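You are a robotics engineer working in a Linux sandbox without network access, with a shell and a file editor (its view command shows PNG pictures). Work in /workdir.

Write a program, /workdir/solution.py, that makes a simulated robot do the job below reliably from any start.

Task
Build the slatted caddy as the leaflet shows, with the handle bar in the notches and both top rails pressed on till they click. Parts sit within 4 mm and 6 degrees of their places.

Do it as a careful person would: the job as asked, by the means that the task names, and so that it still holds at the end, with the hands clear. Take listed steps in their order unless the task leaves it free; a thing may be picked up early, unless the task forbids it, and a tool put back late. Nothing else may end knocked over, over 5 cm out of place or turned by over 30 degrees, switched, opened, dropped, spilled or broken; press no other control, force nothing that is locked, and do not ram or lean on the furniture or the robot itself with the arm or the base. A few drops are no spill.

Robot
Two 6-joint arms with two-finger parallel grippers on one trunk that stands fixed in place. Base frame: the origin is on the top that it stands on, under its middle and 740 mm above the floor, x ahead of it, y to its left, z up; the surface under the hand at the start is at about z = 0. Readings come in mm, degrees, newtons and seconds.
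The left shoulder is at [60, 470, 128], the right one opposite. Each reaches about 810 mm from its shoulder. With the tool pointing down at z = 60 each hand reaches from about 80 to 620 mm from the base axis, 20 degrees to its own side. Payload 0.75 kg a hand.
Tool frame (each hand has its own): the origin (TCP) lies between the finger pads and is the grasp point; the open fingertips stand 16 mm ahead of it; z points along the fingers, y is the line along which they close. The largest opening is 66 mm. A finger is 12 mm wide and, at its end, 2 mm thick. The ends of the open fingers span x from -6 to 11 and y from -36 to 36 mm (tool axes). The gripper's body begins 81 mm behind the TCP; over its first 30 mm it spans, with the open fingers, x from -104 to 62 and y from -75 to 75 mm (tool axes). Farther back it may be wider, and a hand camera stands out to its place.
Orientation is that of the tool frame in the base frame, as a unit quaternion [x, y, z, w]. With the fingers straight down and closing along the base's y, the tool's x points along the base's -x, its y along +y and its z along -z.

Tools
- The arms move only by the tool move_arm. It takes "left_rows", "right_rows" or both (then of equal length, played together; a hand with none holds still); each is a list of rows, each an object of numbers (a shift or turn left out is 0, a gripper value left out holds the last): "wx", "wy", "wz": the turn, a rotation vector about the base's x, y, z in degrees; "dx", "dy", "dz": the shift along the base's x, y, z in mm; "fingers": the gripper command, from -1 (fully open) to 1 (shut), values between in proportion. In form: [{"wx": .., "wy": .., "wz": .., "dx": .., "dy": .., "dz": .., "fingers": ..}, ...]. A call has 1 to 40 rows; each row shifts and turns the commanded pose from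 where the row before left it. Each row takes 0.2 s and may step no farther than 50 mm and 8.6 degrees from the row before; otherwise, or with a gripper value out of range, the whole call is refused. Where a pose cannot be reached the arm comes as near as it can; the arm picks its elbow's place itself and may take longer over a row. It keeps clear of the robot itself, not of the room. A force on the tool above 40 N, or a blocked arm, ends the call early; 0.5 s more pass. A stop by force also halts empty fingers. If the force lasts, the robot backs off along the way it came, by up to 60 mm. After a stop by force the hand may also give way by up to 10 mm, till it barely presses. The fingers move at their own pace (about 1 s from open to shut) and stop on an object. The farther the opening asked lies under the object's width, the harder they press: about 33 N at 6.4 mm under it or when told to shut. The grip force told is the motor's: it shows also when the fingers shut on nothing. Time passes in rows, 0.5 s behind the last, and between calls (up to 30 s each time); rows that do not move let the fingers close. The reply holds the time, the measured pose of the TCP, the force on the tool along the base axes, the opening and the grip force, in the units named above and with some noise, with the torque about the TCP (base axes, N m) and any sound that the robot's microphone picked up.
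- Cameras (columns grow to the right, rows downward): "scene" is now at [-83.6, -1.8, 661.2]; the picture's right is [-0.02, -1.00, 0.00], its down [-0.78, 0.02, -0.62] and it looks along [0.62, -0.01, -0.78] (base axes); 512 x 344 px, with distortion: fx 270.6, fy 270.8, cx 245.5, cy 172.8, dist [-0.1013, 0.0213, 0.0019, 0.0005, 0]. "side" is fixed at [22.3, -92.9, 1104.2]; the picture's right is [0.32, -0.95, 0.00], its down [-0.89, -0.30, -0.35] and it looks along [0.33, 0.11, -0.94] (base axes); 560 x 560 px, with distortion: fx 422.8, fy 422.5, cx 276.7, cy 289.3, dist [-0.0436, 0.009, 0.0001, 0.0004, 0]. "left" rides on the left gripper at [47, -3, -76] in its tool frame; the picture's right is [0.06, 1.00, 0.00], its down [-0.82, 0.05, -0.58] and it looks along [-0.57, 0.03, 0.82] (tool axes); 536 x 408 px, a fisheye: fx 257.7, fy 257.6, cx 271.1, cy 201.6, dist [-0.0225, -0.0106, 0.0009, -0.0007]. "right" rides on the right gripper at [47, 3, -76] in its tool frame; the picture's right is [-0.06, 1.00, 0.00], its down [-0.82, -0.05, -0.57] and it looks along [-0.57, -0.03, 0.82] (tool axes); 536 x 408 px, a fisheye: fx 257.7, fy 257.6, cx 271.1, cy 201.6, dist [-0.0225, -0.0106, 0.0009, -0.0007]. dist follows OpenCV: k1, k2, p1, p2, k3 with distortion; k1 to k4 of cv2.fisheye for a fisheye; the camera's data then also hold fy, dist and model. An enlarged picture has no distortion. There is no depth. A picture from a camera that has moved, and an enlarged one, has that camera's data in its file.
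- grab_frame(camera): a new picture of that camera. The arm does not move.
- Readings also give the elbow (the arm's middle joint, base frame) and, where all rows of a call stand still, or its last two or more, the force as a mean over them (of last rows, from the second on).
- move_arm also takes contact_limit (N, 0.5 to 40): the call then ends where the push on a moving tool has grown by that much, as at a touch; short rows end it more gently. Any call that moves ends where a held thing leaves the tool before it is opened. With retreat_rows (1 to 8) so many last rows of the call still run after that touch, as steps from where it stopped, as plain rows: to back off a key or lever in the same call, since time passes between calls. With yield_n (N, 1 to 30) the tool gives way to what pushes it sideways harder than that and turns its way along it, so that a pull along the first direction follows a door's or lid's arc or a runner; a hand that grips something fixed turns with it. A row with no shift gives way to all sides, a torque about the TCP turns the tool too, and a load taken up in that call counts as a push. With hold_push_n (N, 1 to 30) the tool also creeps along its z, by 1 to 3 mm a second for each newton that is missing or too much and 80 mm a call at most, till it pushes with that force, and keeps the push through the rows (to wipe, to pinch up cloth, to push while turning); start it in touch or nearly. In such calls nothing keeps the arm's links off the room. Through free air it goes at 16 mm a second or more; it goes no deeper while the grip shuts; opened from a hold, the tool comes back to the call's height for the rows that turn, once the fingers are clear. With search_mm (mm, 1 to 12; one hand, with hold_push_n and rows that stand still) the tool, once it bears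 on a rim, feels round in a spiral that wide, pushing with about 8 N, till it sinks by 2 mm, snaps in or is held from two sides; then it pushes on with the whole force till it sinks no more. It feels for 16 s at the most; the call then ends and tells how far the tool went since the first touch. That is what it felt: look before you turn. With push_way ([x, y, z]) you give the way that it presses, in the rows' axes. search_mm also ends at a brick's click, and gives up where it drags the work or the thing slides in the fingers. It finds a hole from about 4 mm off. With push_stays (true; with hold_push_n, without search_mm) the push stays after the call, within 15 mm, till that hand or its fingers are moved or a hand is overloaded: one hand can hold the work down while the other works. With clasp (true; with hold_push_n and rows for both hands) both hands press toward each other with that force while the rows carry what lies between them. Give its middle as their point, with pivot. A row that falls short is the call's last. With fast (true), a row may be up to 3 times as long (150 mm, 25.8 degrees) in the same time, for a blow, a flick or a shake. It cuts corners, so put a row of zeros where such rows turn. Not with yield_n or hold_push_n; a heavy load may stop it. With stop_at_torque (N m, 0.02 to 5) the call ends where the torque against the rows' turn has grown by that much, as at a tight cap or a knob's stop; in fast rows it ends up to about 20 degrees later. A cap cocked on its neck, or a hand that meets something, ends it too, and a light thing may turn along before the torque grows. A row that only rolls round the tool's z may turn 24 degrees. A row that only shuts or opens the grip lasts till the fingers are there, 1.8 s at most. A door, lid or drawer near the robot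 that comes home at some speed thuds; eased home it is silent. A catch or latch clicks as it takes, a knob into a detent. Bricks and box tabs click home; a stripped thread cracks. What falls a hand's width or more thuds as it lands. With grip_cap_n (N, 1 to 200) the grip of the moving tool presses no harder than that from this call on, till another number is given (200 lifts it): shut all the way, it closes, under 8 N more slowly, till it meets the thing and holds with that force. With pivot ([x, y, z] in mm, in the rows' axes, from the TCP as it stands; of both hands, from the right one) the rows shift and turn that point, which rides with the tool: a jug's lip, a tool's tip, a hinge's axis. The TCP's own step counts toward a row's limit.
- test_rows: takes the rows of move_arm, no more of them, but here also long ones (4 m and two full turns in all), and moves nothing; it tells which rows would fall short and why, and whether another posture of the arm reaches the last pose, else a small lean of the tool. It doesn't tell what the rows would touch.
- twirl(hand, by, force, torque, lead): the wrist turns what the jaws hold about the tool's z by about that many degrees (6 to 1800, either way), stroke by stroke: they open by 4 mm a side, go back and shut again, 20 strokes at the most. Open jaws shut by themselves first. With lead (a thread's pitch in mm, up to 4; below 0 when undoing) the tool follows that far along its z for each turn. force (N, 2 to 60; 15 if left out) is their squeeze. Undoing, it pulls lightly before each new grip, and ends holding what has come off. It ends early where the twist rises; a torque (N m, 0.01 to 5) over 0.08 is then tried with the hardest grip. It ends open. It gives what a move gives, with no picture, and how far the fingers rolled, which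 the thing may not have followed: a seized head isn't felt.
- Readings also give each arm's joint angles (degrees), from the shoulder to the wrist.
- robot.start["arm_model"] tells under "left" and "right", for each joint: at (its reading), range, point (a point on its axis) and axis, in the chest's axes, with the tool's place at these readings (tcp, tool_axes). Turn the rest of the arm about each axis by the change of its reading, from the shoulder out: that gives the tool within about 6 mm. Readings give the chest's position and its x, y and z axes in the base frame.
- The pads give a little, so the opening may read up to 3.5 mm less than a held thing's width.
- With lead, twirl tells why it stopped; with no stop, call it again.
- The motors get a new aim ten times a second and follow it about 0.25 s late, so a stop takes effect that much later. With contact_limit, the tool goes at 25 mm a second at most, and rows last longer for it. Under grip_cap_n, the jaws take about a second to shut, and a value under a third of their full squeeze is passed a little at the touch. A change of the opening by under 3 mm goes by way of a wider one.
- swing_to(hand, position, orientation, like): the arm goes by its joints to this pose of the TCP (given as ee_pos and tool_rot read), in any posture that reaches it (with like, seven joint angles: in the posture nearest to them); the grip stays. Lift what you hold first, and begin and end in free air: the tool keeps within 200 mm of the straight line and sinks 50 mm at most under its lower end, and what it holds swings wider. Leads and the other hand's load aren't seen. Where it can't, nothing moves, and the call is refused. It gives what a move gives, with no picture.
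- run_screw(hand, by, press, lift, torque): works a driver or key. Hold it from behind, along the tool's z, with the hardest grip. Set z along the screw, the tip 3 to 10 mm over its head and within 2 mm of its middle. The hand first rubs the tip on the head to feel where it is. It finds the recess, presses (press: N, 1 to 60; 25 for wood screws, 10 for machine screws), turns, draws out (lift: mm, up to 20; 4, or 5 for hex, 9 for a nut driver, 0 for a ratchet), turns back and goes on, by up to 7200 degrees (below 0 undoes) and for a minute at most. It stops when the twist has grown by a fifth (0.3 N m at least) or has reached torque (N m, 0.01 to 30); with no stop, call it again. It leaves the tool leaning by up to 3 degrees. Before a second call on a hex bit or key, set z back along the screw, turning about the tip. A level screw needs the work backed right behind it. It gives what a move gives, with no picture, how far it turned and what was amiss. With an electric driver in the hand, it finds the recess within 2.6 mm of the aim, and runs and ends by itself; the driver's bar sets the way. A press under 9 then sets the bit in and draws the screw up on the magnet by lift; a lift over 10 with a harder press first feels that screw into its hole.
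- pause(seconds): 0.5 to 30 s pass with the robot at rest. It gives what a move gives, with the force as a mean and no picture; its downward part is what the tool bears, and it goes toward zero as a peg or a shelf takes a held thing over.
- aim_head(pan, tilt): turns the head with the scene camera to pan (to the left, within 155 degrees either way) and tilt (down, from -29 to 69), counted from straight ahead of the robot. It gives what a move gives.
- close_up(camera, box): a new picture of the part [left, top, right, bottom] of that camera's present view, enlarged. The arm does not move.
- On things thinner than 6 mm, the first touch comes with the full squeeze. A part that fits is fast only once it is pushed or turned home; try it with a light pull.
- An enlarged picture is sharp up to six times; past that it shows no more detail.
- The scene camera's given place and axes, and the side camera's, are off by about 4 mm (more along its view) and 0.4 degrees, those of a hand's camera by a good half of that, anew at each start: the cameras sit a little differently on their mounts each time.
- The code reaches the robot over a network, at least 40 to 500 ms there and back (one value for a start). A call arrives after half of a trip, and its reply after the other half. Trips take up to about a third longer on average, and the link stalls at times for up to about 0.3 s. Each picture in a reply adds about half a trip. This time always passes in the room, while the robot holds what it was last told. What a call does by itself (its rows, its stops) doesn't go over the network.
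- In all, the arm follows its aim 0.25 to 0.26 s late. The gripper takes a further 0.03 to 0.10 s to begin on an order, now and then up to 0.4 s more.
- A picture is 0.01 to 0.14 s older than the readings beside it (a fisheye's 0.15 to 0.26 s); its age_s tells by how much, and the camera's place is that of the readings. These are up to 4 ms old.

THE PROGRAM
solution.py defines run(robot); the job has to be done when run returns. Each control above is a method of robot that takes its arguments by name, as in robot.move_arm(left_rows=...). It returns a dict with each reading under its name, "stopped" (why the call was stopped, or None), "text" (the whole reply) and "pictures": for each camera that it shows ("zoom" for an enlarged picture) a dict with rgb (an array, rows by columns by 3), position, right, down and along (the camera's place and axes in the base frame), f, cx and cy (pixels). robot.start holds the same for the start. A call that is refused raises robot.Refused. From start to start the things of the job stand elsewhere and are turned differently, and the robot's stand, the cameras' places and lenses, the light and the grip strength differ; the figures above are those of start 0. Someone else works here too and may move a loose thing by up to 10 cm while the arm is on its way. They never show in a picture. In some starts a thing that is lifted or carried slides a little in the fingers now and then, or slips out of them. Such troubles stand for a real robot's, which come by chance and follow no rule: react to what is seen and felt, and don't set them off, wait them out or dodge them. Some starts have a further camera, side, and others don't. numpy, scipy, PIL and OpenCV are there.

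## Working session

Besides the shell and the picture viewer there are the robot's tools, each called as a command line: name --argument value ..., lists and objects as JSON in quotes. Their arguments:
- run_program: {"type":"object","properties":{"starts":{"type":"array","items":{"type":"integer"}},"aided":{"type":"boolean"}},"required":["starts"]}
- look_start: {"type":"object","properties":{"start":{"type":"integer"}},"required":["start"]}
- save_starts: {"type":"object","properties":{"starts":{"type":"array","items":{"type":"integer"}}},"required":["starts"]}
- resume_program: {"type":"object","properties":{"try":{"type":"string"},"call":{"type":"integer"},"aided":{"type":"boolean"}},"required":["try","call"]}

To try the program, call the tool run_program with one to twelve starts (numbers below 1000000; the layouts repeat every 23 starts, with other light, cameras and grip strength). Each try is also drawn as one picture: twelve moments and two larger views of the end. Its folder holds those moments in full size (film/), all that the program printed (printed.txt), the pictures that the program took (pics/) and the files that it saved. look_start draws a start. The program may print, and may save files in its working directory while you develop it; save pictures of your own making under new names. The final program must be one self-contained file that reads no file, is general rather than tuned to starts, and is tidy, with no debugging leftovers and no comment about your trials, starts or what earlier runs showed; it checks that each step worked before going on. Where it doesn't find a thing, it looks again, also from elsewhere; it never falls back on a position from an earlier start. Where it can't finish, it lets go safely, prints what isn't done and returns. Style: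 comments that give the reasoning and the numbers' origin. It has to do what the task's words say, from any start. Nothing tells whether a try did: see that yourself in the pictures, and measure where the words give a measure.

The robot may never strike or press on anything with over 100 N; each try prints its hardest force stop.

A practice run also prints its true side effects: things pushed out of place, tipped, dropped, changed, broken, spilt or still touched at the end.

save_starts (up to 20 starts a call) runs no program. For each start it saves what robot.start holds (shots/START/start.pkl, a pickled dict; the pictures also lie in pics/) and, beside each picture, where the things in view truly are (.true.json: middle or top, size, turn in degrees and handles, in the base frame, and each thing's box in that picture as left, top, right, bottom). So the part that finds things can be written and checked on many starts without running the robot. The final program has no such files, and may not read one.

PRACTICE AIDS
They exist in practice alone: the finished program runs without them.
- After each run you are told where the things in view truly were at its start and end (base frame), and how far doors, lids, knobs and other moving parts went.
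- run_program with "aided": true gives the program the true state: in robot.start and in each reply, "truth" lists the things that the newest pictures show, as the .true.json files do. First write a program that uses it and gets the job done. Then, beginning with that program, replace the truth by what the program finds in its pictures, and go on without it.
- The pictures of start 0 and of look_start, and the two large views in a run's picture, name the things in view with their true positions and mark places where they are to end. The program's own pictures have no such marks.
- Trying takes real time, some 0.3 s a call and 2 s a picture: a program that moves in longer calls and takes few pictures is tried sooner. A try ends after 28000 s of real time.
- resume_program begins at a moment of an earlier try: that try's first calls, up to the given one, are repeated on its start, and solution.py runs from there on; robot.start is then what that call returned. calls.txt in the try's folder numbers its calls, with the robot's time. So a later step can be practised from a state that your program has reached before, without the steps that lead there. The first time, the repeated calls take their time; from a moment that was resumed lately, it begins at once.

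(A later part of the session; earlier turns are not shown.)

```bash
cd /workdir; cat dev/p2_vision.py
```

```text
# ----------------------------------------------------------------------------------- seeing

class Picture:
    """An enlarged, hence undistorted, picture. camera.at() gives the camera's true pose."""

    def __init__(self, data, camera):
        self.camera, self.f = camera, data["f"]
        self.centre = np.array([data["cx"], data["cy"]])
        self.size = np.array(data["rgb"].shape[1::-1])
        rgb = cv2.GaussianBlur(data["rgb"].astype(np.float32), (0, 0), 0.7)
        self.light = rgb.mean(2)
        # Wood is the only warm thing on the teal table, in sun and in shade alike.
        warm = rgb[..., 0] - rgb[..., 1:].mean(2)
        self.warmth = warm / (self.light + 15)
        self.layers = np.dstack([self.light, warm, cv2.GaussianBlur(self.light, (0, 0), 3) + 15])

    def pixels(self, points):
        """Of points in the camera's frame."""
        return points[..., :2] / np.maximum(points[..., 2:], 1e-3) * self.f + self.centre

    def shows(self, pixels, border=3):
        return ((pixels > border) & (pixels < self.size - 1 - border)).all(-1)

    def steps(self, pixels, normals, reach, free):
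        """The four clearest edges within reach along each normal: offsets and strengths (0..1).

        A free rim, which has no wood behind it, must be a fall in warmth. That ignores shadows
        and grain. Any other edge is wood on wood and may be a step of either kind and sign.
        """
        span = np.arange(-int(reach.max()) - 2, int(reach.max()) + 2.1, 0.5)
        line = pixels[:, None] + span[:, None] * normals[:, None]
        along = normals[:, None, ::-1] * (1, -1)
        profile = np.mean([cv2.remap(self.layers, (line + k * along).astype(np.float32), None,
                                     cv2.INTER_LINEAR, borderMode=cv2.BORDER_REPLICATE)
                           for k in (-1.5, 0, 1.5)], 0)
        light, warm = np.moveaxis(np.gradient(profile[..., :2], 0.5, axis=1) / profile[..., 2:], 2, 0)
        step = np.where(free[:, None], -warm, np.hypot(0.6 * light, warm))
        before, step, after, span = step[:, :-2], step[:, 1:-1], step[:, 2:], span[1:-1]
        peak = (step > before) & (step >= after) & (np.abs(span) < reach[:, None])
        offset = span + 0.25 * (before - after) / np.minimum(before - 2 * step + after, -1e-9)
        # Grain and noise change by about 1 % a pixel, a clear edge by 6 % or more.
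        step = np.maximum(step * peak - 0.008, 0)
        strength = step / (step + 0.04)
        best = np.argsort(-strength * np.exp(-(span / reach[:, None]) ** 2), axis=1)[:, :4]
        return np.take_along_axis(offset, best, 1), np.take_along_axis(strength, best, 1)


class Edges:
    """The model edges that a picture should show, and the steps found near each point."""

    def __init__(self, world, picture, things, state, root, spread):
        camera = picture.camera.at(state)
        bodies = world.bodies(state)
        others = [body for body in bodies if body[2].wooden and body[0] not in things]
        nudged = state + 0.01 * root.T  # for the slopes, by each independent error in turn
        to_camera = inv(picture.camera.at(nudged))
        columns = []
        for number, thing in enumerate(things):
            shape, frame = thing.shape, thing.at(state)
            view = inv(camera) @ frame
            points, out, facing, rim = shape.outline(inv(view)[:3, 3])
            seen = moved(view, points)
            pixels, scale = picture.pixels(seen), picture.f / np.maximum(seen[:, 2], 1)
            i = np.flatnonzero(facing & (seen[:, 2] > 20) & picture.shows(pixels))
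            corner = shape.points[i] + 0.3 * (shape.faces[0][i] + shape.faces[1][i])
            i = i[cast(bodies, camera[:3, 3], moved(frame, corner))[0] > 0.999]
            beside = points[i] + out[i] * (1.2 + 1.5 / scale[i, None])
            depth, wooden = cast(bodies, camera[:3, 3], moved(frame, beside))
            way = picture.pixels(moved(view, points[i] + shape.ways[i])) - pixels[i]
            normal = unit(way)[:, ::-1] * (1, -1)
            outward = picture.pixels(moved(view, beside)) - pixels[i]
            normal *= np.where((normal * outward).sum(1) < 0, -1, 1)[:, None]
            shifts = picture.pixels(moved(to_camera @ thing.at(nudged), points[i])) - pixels[i]
            # An edge is left out where something nearer crowds it, or where the rim of other
            # wood runs close behind it: the two would be mixed up.
            behind = [cast(others, camera[:3, 3], moved(frame, points[i] + k * (beside - points[i])))[1]
                      for k in (-1.2, 0, 1.2)]
            keep = (depth > 0.98) & (np.any(behind, 0) == np.all(behind, 0))
            columns.append([column[keep] for column in (
                pixels[i], normal, scale[i], rim[i], rim[i] & ~wooden, np.full(len(i), number),
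                1000 * number + shape.edge[i], (shifts * normal).sum(-1).T / 0.01,
                np.minimum(norm(way) / scale[i], 1))])
        (self.pixels, self.normals, self.scale, self.rim, self.free, self.owner, self.edge,
         self.slopes, self.stretch) = (np.concatenate(column) for column in zip(*columns))
        self.trust = np.where(self.free, 1.0, np.where(self.rim, 0.5, 0.2)) * self.stretch
        if len(self.pixels):
            self.reach = np.minimum(3 * spread * norm(self.slopes) + 3 + self.scale, 90)
            self.offsets, self.strengths = picture.steps(
                self.pixels, self.normals, self.reach, self.free)

    def pull(self, shift, slack):
        """For points shifted along their normals: how well a step lies within slack (mm) of
        each, where it lies, and that slack in pixels."""
        width = np.hypot(slack * self.scale, 0.8)
        near = self.strengths * np.exp(-0.5 * ((self.offsets - shift[..., None]) / width[:, None]) ** 2)
        return near.sum(-1), (near * self.offsets).sum(-1) / (near.sum(-1) + 1e-12), width

    def search(self, error, spread):
        """The best step of the errors, by narrowing in from 48 starts, as the nearest edges
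        need not be the right ones. Only the eight ways that move the edges most are tried."""
        ways = np.linalg.svd(self.slopes, full_matrices=False)[2][:8]
        slopes, before = self.slopes @ ways.T, ways @ error
        steps = spread * np.random.default_rng(0).normal(size=(48, len(ways)))
        steps[0] = 0
        widest = max(0.6 * spread * np.median(norm(slopes) / self.scale), 0.8)
        for slack in np.geomspace(widest, 0.5, 10):
            match, target, width = self.pull(steps @ slopes.T, slack)
            # Points along one edge are not independent: a third of them count.
            weighted = (self.trust / 3 * match / (match + 0.15) / width ** 2)[..., None] * slopes
            steps = np.linalg.solve(np.eye(len(ways)) + slopes.T @ weighted,
                                    (target[:, None] @ weighted - before).swapaxes(1, 2))[..., 0]
        match = self.pull(steps @ slopes.T, 0.5)[0]
        score = np.log1p(match / 0.15) @ self.trust / 3 - 0.5 * norm(steps + before) ** 2
        return steps[score.argmax()] @ ways

    def refine(self, error):
        """Least-squares step of the errors, and the information that the picture gives."""
        step = np.zeros(len(error))
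        group = np.unique(self.edge, return_inverse=True)[1]
        member = np.eye(group.max() + 1)[group].T
        # Light on the bevel shifts a whole edge by some tenths of a mm, least so a free rim.
        bias = np.hypot(np.where(self.free, 0.25, np.where(self.rim, 0.4, 0.8)) * self.scale, 0.25)
        for slack in 0.6, 0.4, 0.3, 0.3:
            match, target, _ = self.pull(self.slopes @ step, slack)
            weight = self.trust * match ** 2 / (match ** 2 + 0.1) / 0.6 ** 2
            shared = member * weight * bias
            shared /= np.sqrt(1 + shared @ bias)[:, None]
            common = shared @ self.slopes
            information = self.slopes.T * weight @ self.slopes - common.T @ common
            gain = self.slopes.T @ (weight * target) - common.T @ (shared @ target)
            step = np.linalg.solve(np.eye(len(error)) + information, gain - error)
        return step, information

    def support(self, step, which):
        """The share of these points' rims that the picture bears out (NaN if there are few)."""
        match = self.pull(self.slopes @ step, 0.6)[0]
        weight = (self.trust * self.rim * which) ** 2
        if weight.sum() < 2:
            return np.nan
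        # A short edge tells nearly as much as a long one.
        weight /= np.sqrt(3 + np.bincount(self.edge)[self.edge])
        return weight @ np.minimum(match / 0.25, 1) / weight.sum()


def cast(bodies, eye, points):
    """Along the sight lines through the points: where the first body is met (1 is at the
    point, inf nowhere), and whether that body is wooden."""
    depth, wooden = np.full(len(points), np.inf), np.zeros(len(points), bool)
    for _, frame, shape in bodies:
        start, rays = (eye - frame[:3, 3]) @ frame[:3, :3], (points - eye) @ frame[:3, :3]
        i = np.arange(len(points))
        if distance(start, shape.hull[None]) > 0:
            i = i[entry(start, rays, shape.hull[None]) < depth]
        met = entry(start, rays[i], shape.boxes)
        i, met = i[met < depth[i]], met[met < depth[i]]
        depth[i], wooden[i] = met, shape.wooden
    return depth, wooden


def grown(mask, by):
    return cv2.dilate(mask.astype(np.uint8), np.ones((2 * by + 1, 2 * by + 1))) > 0


def look_up(image, pixels):
    return cv2.remap(image, pixels.astype(np.float32), None, cv2.INTER_LINEAR)


def woodiness(tint):
    """From -1 to 1. Grey is about 0.25 warmer than the table, the palest wood 0.35."""
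    return np.clip((tint - 0.28) / 0.08, -1, 1)


class Thing:
    """Anything with an uncertain pose: a nominal pose on a parent (None is the table), and six
    errors in the parent's axes that live in the world's state."""

    def __init__(self, world, kind):
        self.world, self.kind, self.shape = world, kind, SHAPES.get(kind)
        self.errors = world.add_errors(np.zeros(6))
        self.parent = self.nominal = None
        self.support = np.nan  # in the last picture that it was matched in

    def put(self, parent, nominal, sigmas):
        self.parent, self.nominal = parent, nominal
        self.world.forget(self.errors, np.zeros(6))
        if nominal is not None:
            self.loosen(sigmas)

    def loosen(self, sigmas):
        """Allows for shifts along and turns about its own axes; in a hand, about the pads."""
        frame = self.local()
        axes, lever = frame[:3, :3].T, frame[:3, 3] * (self.parent in self.world.arms)
        ways = np.block([[axes, 0 * axes], [np.radians(np.cross(axes, lever)), axes]])
        self.world.loosen(self.errors, np.diag(sigmas) @ ways)

    def local(self, state=None):
        return changed(self.nominal, (self.world.state if state is None else state)[..., self.errors])

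    def at(self, state=None):
        return self.parent.at(state) @ self.local(state) if self.parent else self.local(state)

    @property
    def known(self):
        return self.nominal is not None and (not self.parent or self.parent.known)


class World:
    """The Kalman filter over all errors, and the bodies that hide and block."""

    def __init__(self):
        self.state, self.covariance = np.zeros(0), np.zeros((0, 0))
        self.things, self.arms = [], []

    def add_errors(self, sigmas):
        errors = len(self.state) + np.arange(len(sigmas))
        self.state = np.pad(self.state, (0, len(sigmas)))
        self.covariance = np.pad(self.covariance, (0, len(sigmas)))
        self.loosen(errors, sigmas)
        return errors

    def add(self, kind):
        self.things.append(Thing(self, kind))
        return self.things[-1]

    def loosen(self, errors, spread):
        """spread holds a sigma for each error, or a row for each way in which they change."""
        ways = np.diag(spread) if np.ndim(spread) == 1 else spread
        self.covariance[np.ix_(errors, errors)] += ways.T @ ways

    def forget(self, errors, sigmas, keep=0.0):
        """Lets the errors fade to the share keep, towards a fresh spread of sigmas."""
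        self.state[errors] *= keep
        self.covariance[errors] *= keep
        self.covariance[:, errors] *= keep
        self.loosen(errors, np.multiply(sigmas, np.sqrt(1 - keep ** 2)))

    def bodies(self, state=None):
        """Owner, pose and shape of all that is known to be there."""
        things = [(thing, thing.at(state), thing.shape) for thing in self.things if thing.known]
        return things + [(None, pose(), POLE)] + [
            body for arm in self.arms for body in arm.bodies(state)]

    def on(self, parent):
        return [thing for thing in self.things if thing.parent is parent and thing.known]

    def fit(self, picture, things, least=0.6):
        """Matches the things' edges in the picture. Returns the share of their rims that is
        found, and takes the fit into the state if that share is at least least."""
        values, vectors = np.linalg.eigh(self.covariance)
        root = (vectors * np.sqrt(np.maximum(values, 0)))[:, values > 1e-8]
        error = np.zeros(root.shape[1])  # in standard deviations
        for thing in things:
            thing.support = np.nan
        for spread in 1.0, 0.35, 0.0:
            edges = Edges(self, picture, things, self.state + root @ error, root, spread)
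            if len(edges.pixels) < 10:
                return 0.0
            step, information = (edges.search(error, spread), None) if spread else edges.refine(error)
            error += step
        for number, thing in enumerate(things):
            thing.support = edges.support(step, edges.owner == number)
        support = np.nan_to_num(edges.support(step, True))
        if support >= least:
            self.state = self.state + root @ error
            self.covariance = root @ np.linalg.solve(np.eye(len(error)) + information, root.T)
        return support

    def track(self, thing, pictures, spreads):
        """Fits a thing that may have moved by one of these spreads. A wider one offers more
        false edges, so it has to explain the pictures clearly better. Returns the support,
        which is NaN if the thing is hidden."""
        before, best = (self.state, self.covariance), None
        for spread in spreads:
            self.state, self.covariance = (one.copy() for one in before)
            thing.loosen(spread)
            supports = []
            for picture in pictures:
                self.fit(picture, [thing])
                supports += [thing.support] * int(np.isfinite(thing.support))
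            support = np.mean(supports) if supports else np.nan
            if best is None or support > best[0] + 0.08:
                best = support, self.state, self.covariance
            if not best[0] < 0.9:
                break
        support, self.state, self.covariance = best
        return support

    def group(self, thing):
        """The wooden things that move as one with this thing."""
        return [one for one in (thing, *self.on(thing)) if one.shape.wooden]

    def expect(self, picture):
        """Per pixel: the depth of the known body that shows (inf if none does), whether that is
        wooden, and how much warmer than the table the pixel is."""
        camera = picture.camera.at()
        eye, shape = camera[:3, 3], -(-picture.size[::-1] // 2)
        pixels = 2 * grid(*map(np.arange, shape))[:, ::-1] + 0.5
        ahead = moved(camera, np.c_[(pixels - picture.centre) / picture.f, np.ones(len(pixels))])
        depth, wooden = cast(self.bodies(), eye, ahead)
        floor = eye + (ahead - eye) * eye[2] / np.maximum(eye[2] - ahead[:, 2:], 1e-6)
        table = np.isinf(depth) & (distance(floor, TABLE[None]) < 1)
        warmth = picture.warmth[::2, ::2].ravel()
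        tint = picture.warmth - (np.percentile(warmth[table], 35) if table.any() else 0)
        return *(cv2.resize(one.reshape(shape).astype(np.float32), picture.size,
                            interpolation=cv2.INTER_NEAREST) for one in (depth, wooden)), tint

    def tint(self, picture):
        """Per pixel, how much warmer than the table it is; NaN where a known body shows."""
        depth, _, tint = self.expect(picture)
        return np.where(grown(np.isfinite(depth), 2), np.nan, tint)

    def guesses(self, picture, evidence, inner, outer, spots, yaws):
        """Poses on the table, best first, that put the inner points on evidence (-1..1) and
        the outer ones off it."""
        view, evidence = inv(picture.camera.at()), np.nan_to_num(evidence)

        def mean(frames, points):
            return look_up(evidence, picture.pixels(moved(view @ frames, points))).mean(1)

        middle = (inner - inner.mean(0))[::4] * (0.3, 0.3, 1) + inner.mean(0)
        spots = spots[np.argsort(-mean(on_table(*spots.T, 0), middle))[:800]]
        frames = on_table(*spots.T[..., None], yaws)
        scores = np.concatenate([mean(row, inner) - 0.5 * mean(row, outer) for row in frames])
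        frames = frames.reshape(-1, 4, 4)
        while scores.max() > 0.3:  # of 1.5 for a thing in full view
            best = frames[scores.argmax()]
            yield best
            scores[(norm(frames[:, :2, 3] - best[:2, 3]) < 25)
                   & (np.abs(sin(heading(frames) - heading(best))) < 0.25)] = 0

    def guess_wood(self, picture, points, rest):
        """Likely poses of a lost thing with these inner points, lying turned by rest."""
        points = moved(rest, points)
        low, high = points.min(0) - 14, points.max(0) + 14
        ring = fill([box((low[0], high[0]), (low[1], high[1]), (5, 5))], 12)
        ring = ring[((ring == low) | (ring == high)).any(1)]
        evidence = woodiness(self.tint(picture))
        spots = grid(*[np.arange(*span, 9) for span in TABLE.T[:2]])
        for frame in self.guesses(picture, evidence, points, ring, spots, np.arange(0, 180, 6)):
            yield frame @ rest

    def guess_leaflet(self, picture):
        """The leaflet is only an obstacle. Its lower part, which stands out against the table,
        places it well enough. It faces the robot, and wood before it says nothing."""
        tint, rest = self.tint(picture), about(Y, LEAFLET_LEAN)
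        evidence = np.where(tint > 0.45, 0, np.clip((tint - 0.14) / 0.07, -1, 1))
        inner = moved(rest, grid([0], np.linspace(-204, 204, 13), [6, 16, 50, 85, 120]))
        outer = np.r_[moved(rest, grid([0], [-232, -218, 218, 232], [6, 30, 60, 90])),
                      grid([-20, -8], np.linspace(-204, 204, 13), [0])]
        spots = grid(np.arange(350, 650, 10), np.arange(-300, 300, 12))
        for frame in self.guesses(picture, evidence, inner, outer, spots, np.arange(-24, 25, 3)):
            yield frame @ rest


class FallenSearch:
    """Looks for a part that may lie anyhow: on the table, or on or against other things.

    A candidate is a place (x, y), a yaw, a pitch and a roll; it is lowered until it rests on
    something. It scores for wood and for edges in the picture that nothing known explains.
    """
    CELL = 2.0  # of the map of heights

    def __init__(self, world, picture, shape):
        self.picture, self.shape, self.view = picture, shape, inv(picture.camera.at())
        depth, wooden, tint = world.expect(picture)
        wood = woodiness(tint)
        wood = np.where(grown(wooden, 2), np.minimum(wood, 0) + 0.05, wood)
        # A plane's inverse depth is linear in the picture, so any bend in it is a known edge.
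        bends = np.abs(cv2.Laplacian(1 / depth[::2, ::2], cv2.CV_32F)) * np.median(depth[depth < 1e4])
        known = cv2.resize((bends > 2e-4).astype(np.uint8), picture.size) > 0
        gy, gx = np.gradient(picture.layers[..., :2] * (0.6, 1), axis=(0, 1)) / picture.layers[..., 2:]
        # Doubling a gradient's angle makes it the same for both signs of a step.
        lines = ((gx + 1j * gy) ** 2).sum(-1)
        lines *= ~grown(known, 1) / (np.abs(lines) + 0.02 ** 2)
        self.evidence = np.dstack([wood, lines.real, lines.imag]).astype(np.float32)
        self.depth = np.minimum(depth, 1e4)

        spans = [np.arange(*span, self.CELL) for span in TABLE.T[:2]]
        solid = [body for body in world.bodies() if body[0] not in world.arms]
        met = cast(solid, 1e6 * Z, grid(*spans, [0]))[0]
        self.relief = (1e6 * (1 - met)).clip(0).reshape(len(spans[0]), -1).T.astype(np.float32)

        # Points on the hull's six faces, each with its share of the area along its normal.
        points, areas = [], []
        for axis, side in product(range(3), (0, 1)):
            face = shape.hull.copy()
            face[:, axis] = shape.hull[side, axis]
            spans = [np.linspace(*span, 2 * int(np.ptp(span) / 8) + 3)[1::2] for span in face.T]
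            points.append(grid(*spans))
            share = (2 * side - 1) * shape.size.prod() / shape.size[axis] / len(points[-1])
            areas.append(np.tile(share * np.eye(3)[axis], (len(points[-1]), 1)))
        self.points, self.areas = np.vstack(points), np.vstack(areas)

    def rest(self, candidates):
        x, y, yaw, pitch, roll = candidates.T
        frames = on_table(x, y, yaw) @ about(Y, pitch) @ about(X, roll)
        # Slimmed by 2 mm, a part finds its way into a slot or up to a wall.
        skin = moved(frames, self.points * (1 - 4 / self.shape.size))
        under = look_up(self.relief, (skin[..., :2] - TABLE[0, :2]) / self.CELL)
        lowest = moved(frames, grid(*self.shape.hull.T))[..., 2].min(1)
        frames[:, 2, 3] = np.maximum((under - skin[..., 2]).max(1) + 2, -lowest)
        return frames

    def score(self, frames, evidence):
        """In square mm of unexplained wood; a mm of clear edge counts as 12."""
        views, shape = self.view @ frames, self.shape
        sight = unit(inv(views)[:, :3, 3])

        def sample(points):
            seen = moved(views, points)
            pixels = self.picture.pixels(seen)
            shown = seen[..., 2] < look_up(self.depth, pixels) + 3
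            return look_up(evidence, pixels) * shown[..., None], pixels, seen[..., 2]

        wood = (sample(self.points)[0][..., 0] * (sight @ self.areas.T).clip(0)).sum(1)
        found, pixels, depth = sample(shape.points[::2])
        way = self.picture.pixels(moved(views, shape.points[::2] + shape.ways[::2])) - pixels
        way = (way[..., 0] + 1j * way[..., 1]) * depth / self.picture.f
        across = -way ** 2 / (np.abs(way) + 1e-9)
        facing = np.maximum(*(sight @ face[::2].T for face in shape.faces)) > 0
        edges = (found[..., 1] * across.real + found[..., 2] * across.imag) * facing
        length = 2 * np.maximum(np.abs(shape.ways[::2]) @ shape.size / 30, 3)
        return wood + 12 * edges @ length - 8 * frames[:, 2, 3]  # things tend to lie low

    def guesses(self):
        """Poses, best first, from many random walks uphill in an ever sharper picture."""
        random, count = np.random.default_rng(0), 6000
        camera = inv(self.view)
        pixels = random.random((count, 2)) * self.picture.size
        rays = np.c_[(pixels - self.picture.centre) / self.picture.f, np.ones(count)] @ camera[:3, :3].T
        places = camera[:2, 3] + rays[:, :2] * (camera[2, 3] - 20) / np.maximum(-rays[:, 2:], 0.1)
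        tilted = random.random((count, 2)) < (0.25, 0.5)
        tilts = np.where(tilted, random.normal(size=(count, 2)) * (25, 90), (0, 90))
        candidates = np.c_[places, 360 * random.random(count), tilts]
        scale = self.picture.f / camera[2, 3]
        for keep, size in (600, 10), (150, 6), (60, 3.5), (30, 2), (30, 1):
            evidence = cv2.GaussianBlur(self.evidence, (0, 0), max(0.4 * size * scale, 1))
            scores = self.score(self.rest(candidates), evidence)
            best = self.distinct(self.rest(candidates), scores, keep, size)
            candidates, scores = candidates[best], scores[best]
            for _ in range(12):
                # Most steps change only some of the five numbers, as ridges are narrow.
                shape = (1200 // len(best), *candidates.shape)
                steps = random.normal(size=shape) * (random.random(shape) < 0.5) * (1, 1, 1.2, 1.2, 3)
                tried = (candidates + size * steps).reshape(-1, 5)
                found = self.score(self.rest(tried), evidence).reshape(shape[:2])
                better = found.max(0) > scores
                winners = tried.reshape(shape)[found.argmax(0), np.arange(len(best))]
                candidates[better], scores[better] = winners[better], found.max(0)[better]
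        frames = self.rest(candidates)
        best = self.distinct(frames, scores, 5, 8)
        debug("fallen", candidates[best].round(), frames[best, 2, 3], scores[best].round())  #D
        return frames[best][scores[best] > 600]

    def distinct(self, frames, scores, count, apart):
        """The best few whose boxes differ by more than apart."""
        extent = frames[:, :3, :3] * self.shape.size ** 0.5 @ frames[:, :3, :3].swapaxes(1, 2)
        marks, chosen = np.c_[frames[:, :3, 3], 4 * extent.reshape(-1, 9)], []
        for i in np.argsort(-scores):
            if len(chosen) < count and (not chosen or norm(marks[chosen] - marks[i]).min() > apart):
                chosen.append(i)
        return np.array(chosen)
```

```bash
cd /workdir; cat dev/p3_arm.py; cat dev/wrap.py
```

```text
# ----------------------------------------------------------------------------------- moving

class Trouble(Exception):
    """A step did not work out; the builder looks round and tries again."""


def camera_pose(data):
    axes = Rotation.from_matrix(np.array([data["right"], data["down"], data["along"]]).T)
    return pose(data["position"], axes.as_rotvec(degrees=True))


def raised(m, height):
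    return pose(np.multiply.outer(height, Z)) @ m


def levers(q):
    """Gravity's lever on each joint, in link lengths."""
    upper, fore = sin(q[..., 1] + 11), sin(q[..., 1] + q[..., 2])
    none = np.zeros_like(fore)
    return np.stack([none, upper + fore, fore, none, sin(q[..., [1, 2, 4]].sum(-1)), none], -1)


def sag(q):
    """How far gravity holds each joint off its aim, from commands compared with readings."""
    upper, fore = sin(q[..., 1] + 11), sin(q[..., 1] + q[..., 2])
    return np.multiply.outer(upper, [0, 1.16, 0, 0, 0, 0]) + np.multiply.outer(
        fore, [0, 0.73, 0.55, 0, 0, 0])


def friction(q):
    """How far each joint stops short of its aim. It grows with the joint's load."""
    return 0.44 * np.abs(sag(q)) + [0.18, 0, 0, 0.03, 0.03, 0]


UNMODELLED = np.array([0.8, 0.8, 0.8, 0.2, 0.2, 0.2])  # what joint offsets don't explain
PARK = np.array([-25.0, -25, 105, 0, 100, 0])  # high and turned outwards: it hides no part


class Arm(Chain):
    """One arm: where it truly is, and moves that make up for its soft, sticky joints.

    q is the joints' reading and goal the reading that is wanted. The command is ahead of the
    goal by the sag, by lead (friction, the way each joint last went) and by a learnt trim.
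    """

    def __init__(self, robot, world, side):
        super().__init__(side)
        self.robot, self.world, self.side = robot, world, side
        # The task tells of 2 to 6 degrees at the hand; pictures put nearly all at the wrist.
        self.offsets = world.add_errors([0.5, 0.5, 0.5, 2.5, 2.5, 2.5])
        self.give = world.add_errors([0, 0.4, 0.4, 0, 0.5, 0])
        self.rest = world.add_errors(UNMODELLED)
        self.q, self.clicked = None, False
        self.read(robot.start)
        self.camera = Thing(world, "camera")
        mount = inv(self.tool(self.q)) @ camera_pose(robot.start["pictures"][side])
        self.camera.put(self, mount, [2, 2, 2, 0.25, 0.25, 0.25])
        self.command = self.tool(self.q)
        self.goal, self.lead, self.trim = self.q, np.zeros(6), np.zeros(6)
        self.known = True
        world.arms.append(self)

    def read(self, reply):
        """Takes in a reply's readings. The unmodelled error changes over some 15 cm."""
        self.opening = reply[self.side + "_opening"]
        self.force = np.array(reply.get(self.side + "_mean force", reply[self.side + "_force"]))
        self.clicked |= bool(re.search("heard:.*(snap|click)", reply["text"]))
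        turn = Rotation.from_quat(reply[self.side + "_tool_rot"]).as_rotvec(degrees=True)
        reading = pose(reply[self.side + "_ee_pos"], turn)
        if self.q is not None:
            step = change(self.tool(self.q), reading)
            self.world.forget(self.rest, UNMODELLED, np.exp(-norm(step[:3]) / 150 - norm(step[3:]) / 60))
        self.q = self.solve(reading)

    def misread(self, q, state):
        return state[..., self.offsets] + state[..., self.give] * (levers(q) - levers(PARK))

    def at(self, state=None):
        """The tool's true pose."""
        state = self.world.state if state is None else state
        return changed(self.tool(self.q + self.misread(self.q, state)), state[..., self.rest])

    def joints(self, tool):
        """The reading at which the tool truly has this pose."""
        q = self.solve(changed(tool, -self.world.state[self.rest]))
        return q - self.misread(q, self.world.state)

    def bodies(self, state=None):
        upper, fore, _ = self.links(self.q)
        tool, foot = self.at(state), pose(self.shoulder * (1, 1, 0))
        return [(None, foot, PEDESTAL), (self, upper, UPPER_ARM), (self, fore, FOREARM),
                (self, tool, WRIST), (self, tool, finger_shape(self.opening))]

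    @property
    def load(self):
        return next(iter(self.world.on(self)), None)

    def clearance(self, q, opening, skip=()):
        """For each reading q, the room that would be left round the arm and its load."""
        _, fore, tool = self.links(q + self.misread(q, self.world.state))
        parts = [(tool, fill(finger_shape(opening).boxes, 14), 0), (tool, fill(WRIST.boxes, 25), 5),
                 (fore, fill(FOREARM.boxes, 45), 10)]
        if self.load:
            parts.append((tool @ self.load.local(), fill(self.load.shape.boxes, 14), 0))
        points = np.concatenate([moved(frame, cloud) for frame, cloud, _ in parts], -2)
        margin = np.concatenate([np.full(len(cloud), extra) for _, cloud, extra in parts])
        room = np.minimum(points[..., 2] + 3, 40)  # fingertips may come close to the table
        for owner, frame, shape in self.world.bodies():
            if owner is None or owner not in (self, self.load, *skip):
                local = moved(inv(frame), points)
                near = distance(local, shape.hull[None]) < room
                room[near] = np.minimum(room[near], distance(local[near], shape.boxes))
        return (room - margin).min(-1)

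    def rows(self, poses):
        """Rows from the present command through the poses, within a row's limits."""
        rows, last = [], self.command
        for one in poses:
            step, last = change(last, one), one
            count = 1 + int(max(norm(step[:3]) / 49, norm(step[3:]) / 8.4))
            rows += count * [dict(zip(("dx", "dy", "dz", "wx", "wy", "wz"), (step / count).tolist()))]
        return rows

    def send(self, rows, **options):
        reply = self.robot.move_arm(**{self.side + "_rows": rows}, **options)
        self.read(reply)
        return reply["stopped"]

    def follow(self, path, pressing=False, **options):
        """Moves the goal through the path of readings. Returns why it was stopped, or None.
        When pressing, the arm may touch something, so nothing is learnt from where it ends."""
        aims, last = [], self.goal
        for q in path:
            moving = np.abs(q - last) > 0.05
            self.lead = np.where(moving, friction(q) * np.sign(q - last), self.lead)
            last = np.where(moving, q, last)
            aims.append(q + self.lead + self.trim - sag(q))
        if not pressing:
            # The motors' aims are only renewed once the command is 1 mm or 0.6 degrees away.
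            # A last flick of the roll joint renews them without moving the TCP.
            aims.insert(-1, aims[-1] + (0, 0, 0, 0, 0, 1.4))
        poses = self.tool(aims)
        rows = self.rows(poses) + 2 * [{"dz": 0.0}]  # two still rows let the wrist settle
        passed, self.command, self.goal = np.r_[self.command[None], poses], poses[-1], path[-1]
        for first in range(0, len(rows), 40):
            stopped = self.send(rows[first:first + 40], **options)
            if stopped:
                self.resume(passed, stopped)
                return stopped
        if not pressing:
            self.trim, self.goal = self.trim + self.goal - self.q, self.q
        return None

    def resume(self, passed, stopped):
        """After a stop the command is the measured pose, or the nearest one on the rows' line."""
        self.command = self.tool(self.q)
        if "row's line" in stopped:
            line = np.array([changed(a, share * change(a, b)) for a, b in zip(passed, passed[1:])
                             for share in np.linspace(0, 1, 12)])
            self.command = line[norm(line[:, :3, 3] - self.command[:3, 3]).argmin()]
        self.goal = self.q
        self.lead = self.solve(self.command) - self.q - self.trim + sag(self.q)

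    def swing(self, q):
        """A move with an absolute command, which clears any error in keeping count of the rows."""
        self.command = self.tool(q - sag(q))
        self.read(self.robot.swing_to(
            hand=self.side, position=self.command[:3, 3].tolist(), like=np.insert(q, 2, 0).tolist(),
            orientation=Rotation.from_matrix(self.command[:3, :3]).as_quat().tolist()))
        self.goal, self.lead, self.trim = self.q, q - self.q, np.zeros(6)

    def line(self, tool, pace):
        """Readings along the straight way from the goal to a true pose, pace mm a row."""
        start, end = self.tool(self.goal), self.tool(self.joints(tool))
        step = change(start, end)
        count = int(max(norm(step[:3]), 4 * norm(step[3:])) / pace) + 1
        path = self.solve(changed(start, np.outer(np.arange(1, count + 1) / count, step)))
        if joint_room(path).min() < 0:
            raise Trouble(f"the {self.side} arm can't reach so far")
        return path

    def go(self, tool, pace=12, **options):
        """A straight move through free air."""
        stopped = self.follow(self.line(tool, pace), **options)
        if stopped or np.abs(self.trim).max() > 3:
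            raise Trouble(f"the {self.side} arm was held up ({stopped})")

    def travel(self, q, skip=()):
        """A long move in joint space, bent upwards or inwards as far as obstacles ask for."""
        def path(bend, shares):
            return self.goal + np.outer(shares, q - self.goal) + np.outer(sin(180 * shares), bend)

        bends = np.array([[0, -up, up - out, 0, out, 0] for up, out in [
            (0, 0), (4, 4), (8, 10), (20, 8), (16, 20), (35, 10), (45, 25)]])
        best, most = None, -np.inf
        for bend in bends:
            ways = path(bend, np.linspace(0, 1, 25))
            room = self.clearance(ways, self.opening, skip)
            # Where the ends themselves are tight, the way need be no freer near them.
            wanted = np.minimum(22, np.minimum(room[0] + np.arange(25) * 3,
                                               room[-1] + np.arange(25)[::-1] * 3) - 2)
            spare = min((room - wanted).min(), joint_room(ways).min(), 0)
            if spare > most:
                best, most = bend, spare
            if spare == 0:
                break
        tools = self.tool(path(best, np.linspace(0, 1, 25)))
        steps = np.array([change(a, b) for a, b in zip(tools, tools[1:])])
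        count = 3 + int(max(norm(steps[:, :3]).sum() / 24, norm(steps[:, 3:]).sum() / 4.5))
        eased = (1 - np.cos(np.pi * np.arange(1, count + 1) / count)) / 2
        stopped = self.follow(path(best, eased))
        if stopped or np.abs(self.trim).max() > 3:
            raise Trouble(f"the {self.side} arm was held up ({stopped})")

    def by_wrist(self, point, moves):
        """Steps of the wrist's joints that move a point of the tool frame by dx, dy and a yaw.
        The big joints stick and jump by a millimetre or two, but the wrist runs freely."""
        now, *turned = self.tool(self.q + np.eye(7, 6, -1)[[0, 4, 5, 6]]) @ pose(point)
        slopes = np.array([change(now, one)[[0, 1, 5]] for one in turned])
        return moves @ inv(slopes) @ np.eye(6)[3:]

    def settle(self, tool, point=(0, 0, 0), within=0.5):
        """Brings a point of the tool frame to where this tool pose has it, within so many mm
        sideways. The wrist does the last bit, which tilts the tool by under a degree."""
        for attempt in range(4):
            off = change(*self.tool([self.q, self.joints(tool)]) @ pose(point))
            if attempt < 2 and (abs(off[2]) > 2 or norm(off[:2]) > 2 + within or norm(off[3:5]) > 1):
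                step = self.joints(tool) - self.q
                step[:3] *= np.abs(step[:3]) > 0.1
            elif norm(off[:2]) > within or abs(off[5]) > within / 2:
                step = self.by_wrist(point, off[[0, 1, 5]]).clip(-1.5, 1.5)
            else:
                return
            self.follow([self.q + step])

    def lifted(self, heights):
        """The goals that lie so far straight above the present one."""
        goal = self.tool(self.goal + self.misread(self.goal, self.world.state))
        return self.joints(raised(changed(goal, self.world.state[self.rest]), heights))

    def shift(self, height, pace):
        """Moves the goal up or down, whatever the tool touches."""
        count = int(abs(height) / pace) + 1
        return self.follow(self.lifted(np.linspace(0, height, count + 1)[1:]), pressing=True)

    def wriggle(self, drop, sink, point, sway):
        """Goes down by drop, and then by sink while a point of the tool frame swings round
        three times in a growing ellipse, up to sway across the fingers and half that along."""
        shares = np.r_[np.zeros(3), np.linspace(0, 1, 22)[1:], 1, 1]
        heights = -np.r_[np.linspace(0, drop, 4)[1:], drop + sink * shares[3:]]
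        size = sway * shares * np.r_[np.ones(24), 0.5, 0]
        across = unit(self.at()[:3, 1] * (1, 1, 0))
        moves = (np.outer(size * sin(1080 * shares + 90), across)
                 + np.outer(size * sin(1080 * shares) / 2, np.cross(Z, across)))
        return self.follow(self.lifted(heights) + self.by_wrist(point, moves), pressing=True)

    def push(self, force, depth):
        """Presses down till it takes this force, or by depth at most. The arm gives by 0.4 to
        1.4 mm a newton, so that no step overshoots by much."""
        while self.force[2] < force and depth > 0:
            step = min(np.clip(0.5 * (force - self.force[2]), 3, 6), depth)
            depth -= step
            if self.shift(-step, 2.5):
                break

    def fingers(self, opening):
        self.send([{"fingers": float(np.clip(1 - opening / 33, -1, 1))}])

    def refuses(self, q):
        """Whether the robot's own check (reach, and keeping clear of itself) fails at reading q."""
        above = self.solve(raised(self.tool(q), 100))
        last, rows = self.command, []
        for one in self.tool(np.r_[np.linspace(self.q, PARK, 4), np.linspace(PARK, above, 5), [q]]):
            step, last = change(last, one), one
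            rows.append(dict(zip(("dx", "dy", "dz", "wx", "wy", "wz"), step.tolist())))
        text = self.robot.test_rows(**{self.side + "_rows": rows})["text"]
        short = re.search(rf"short: row [\d, ]*\b{len(rows)}\b", text)
        return bool(short) and "other arm" not in text  # that one will have made way

# ======================= development harness =======================
import pickle, os, io, time, traceback, json, sys
np.set_printoptions(precision=1, suppress=True, linewidth=250)
_S = dict(calls=0, fits=0, t=0, log=None, pic=None)
def debug(*a):
    print(f"[{_S['calls']} {_S['t']:.0f}s]", *a, file=_S['log'], flush=True)
class _Pick(pickle.Pickler):
    def persistent_id(self, o):
        if isinstance(o, Shape): return 'shape:' + next(k for k, v in SHAPES.items() if v is o)
        if isinstance(o, _Robot): return 'robot'
        if isinstance(o, Picture): return None
    def reducer_override(self, o):
        if isinstance(o, type) and o.__name__ in ('Builder', 'World', 'Arm', 'Thing', 'Seat'): return (eval, (f'__import__("builtins")._ns["{o.__name__}"]',))
        return NotImplemented
def _load(f, robot=None, ns=None):
    import builtins; builtins._ns = ns or globals()
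    class U(pickle.Unpickler):
        def persistent_load(self, k): return robot if k == 'robot' else builtins._ns['SHAPES'][k[6:]]
    return U(open(f, 'rb')).load()
def checkpoint(b):
    _Pick(open(f"ck{_S['calls']}.pkl", 'wb')).dump(b); debug('checkpoint')
class _Robot:
    def __init__(s, r): s._r = r; s.start = r.start; s.Refused = r.Refused
    def __getattr__(s, name):
        def call(**k):
            _S['calls'] += 1; o = getattr(s._r, name)(**k); _S['t'] = o.get('time', _S['t'])
            extra = [l for l in o['text'].split('\n') if not l.startswith(('left_', 'right_', 'time', 'chest', 'head pan', 'left joints', 'right joints'))]
            if extra and name not in ('close_up', 'test_rows'): debug('TEXT', name, extra)
            if name == 'test_rows' and 'every row' not in o['text']: debug('test', o['text'][:150])
            if 'truth' in o: _S['truth'] = o.pop('truth')
            return o
        return call
_pinit = Picture.__init__
def _init(s, data, camera):
    _pinit(s, data, camera); s.meta = {k: v for k, v in data.items() if k != 'rgb'}; s.meta['call'] = _S['calls']
Picture.__init__ = _init
_fit = World.fit
def _logfit(w, picture, things, *a, **k):
    _S['fits'] += 1; n = _S['fits']
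    _Pick(open(f"fits/{n}.pkl", 'wb')).dump((w, picture.meta, picture.camera, things))
    b = inv(picture.camera.at()) @ things[0].at(); s = _fit(w, picture, things, *a, **k); c = change(b, inv(picture.camera.at()) @ things[0].at())
    debug(f"   fit{n} {picture.camera.parent.side if picture.camera.parent else 'scene'} {things[0].kind}x{len(things)} {s:.2f} d={norm(c[:3]):.1f}/{norm(c[3:]):.1f}"); return s
World.fit = _logfit
_follow = Arm.follow
def _logfollow(a, path, *x, **k):
    q0, aim0, t0 = a.q.copy(), a.solve(a.command), _S['t']; r = _follow(a, path, *x, **k)
    _S['mv'].write(json.dumps(dict(call=_S['calls'], side=a.side, n=len(path), dt=_S['t'] - t0, q0=q0.tolist(), aim0=aim0.tolist(), want=np.array(path[-1]).tolist(), q=a.q.tolist(), aim=a.solve(a.command).tolist(), f=a.force.tolist(), stop=r, fn=sys._getframe(1).f_code.co_name)) + '\n'); _S['mv'].flush(); return r
Arm.follow = _logfollow
_run = run
def run(robot):
    os.makedirs('fits', exist_ok=True); _S['log'] = open('dbg.txt', 'w'); _S['mv'] = open('mv.txt', 'w'); r = _Robot(robot); t0 = time.time()
    try:
        if RESUME:
            _S['calls'] = int(RESUME.split('ck')[-1][:-4]); _load(RESUME, r).build()
        else: _run(r)
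    except Exception:
        debug(traceback.format_exc()); print(traceback.format_exc()[-400:])
    print('real %.0fs cpu %.0fs' % (time.time() - t0, time.process_time()))
```

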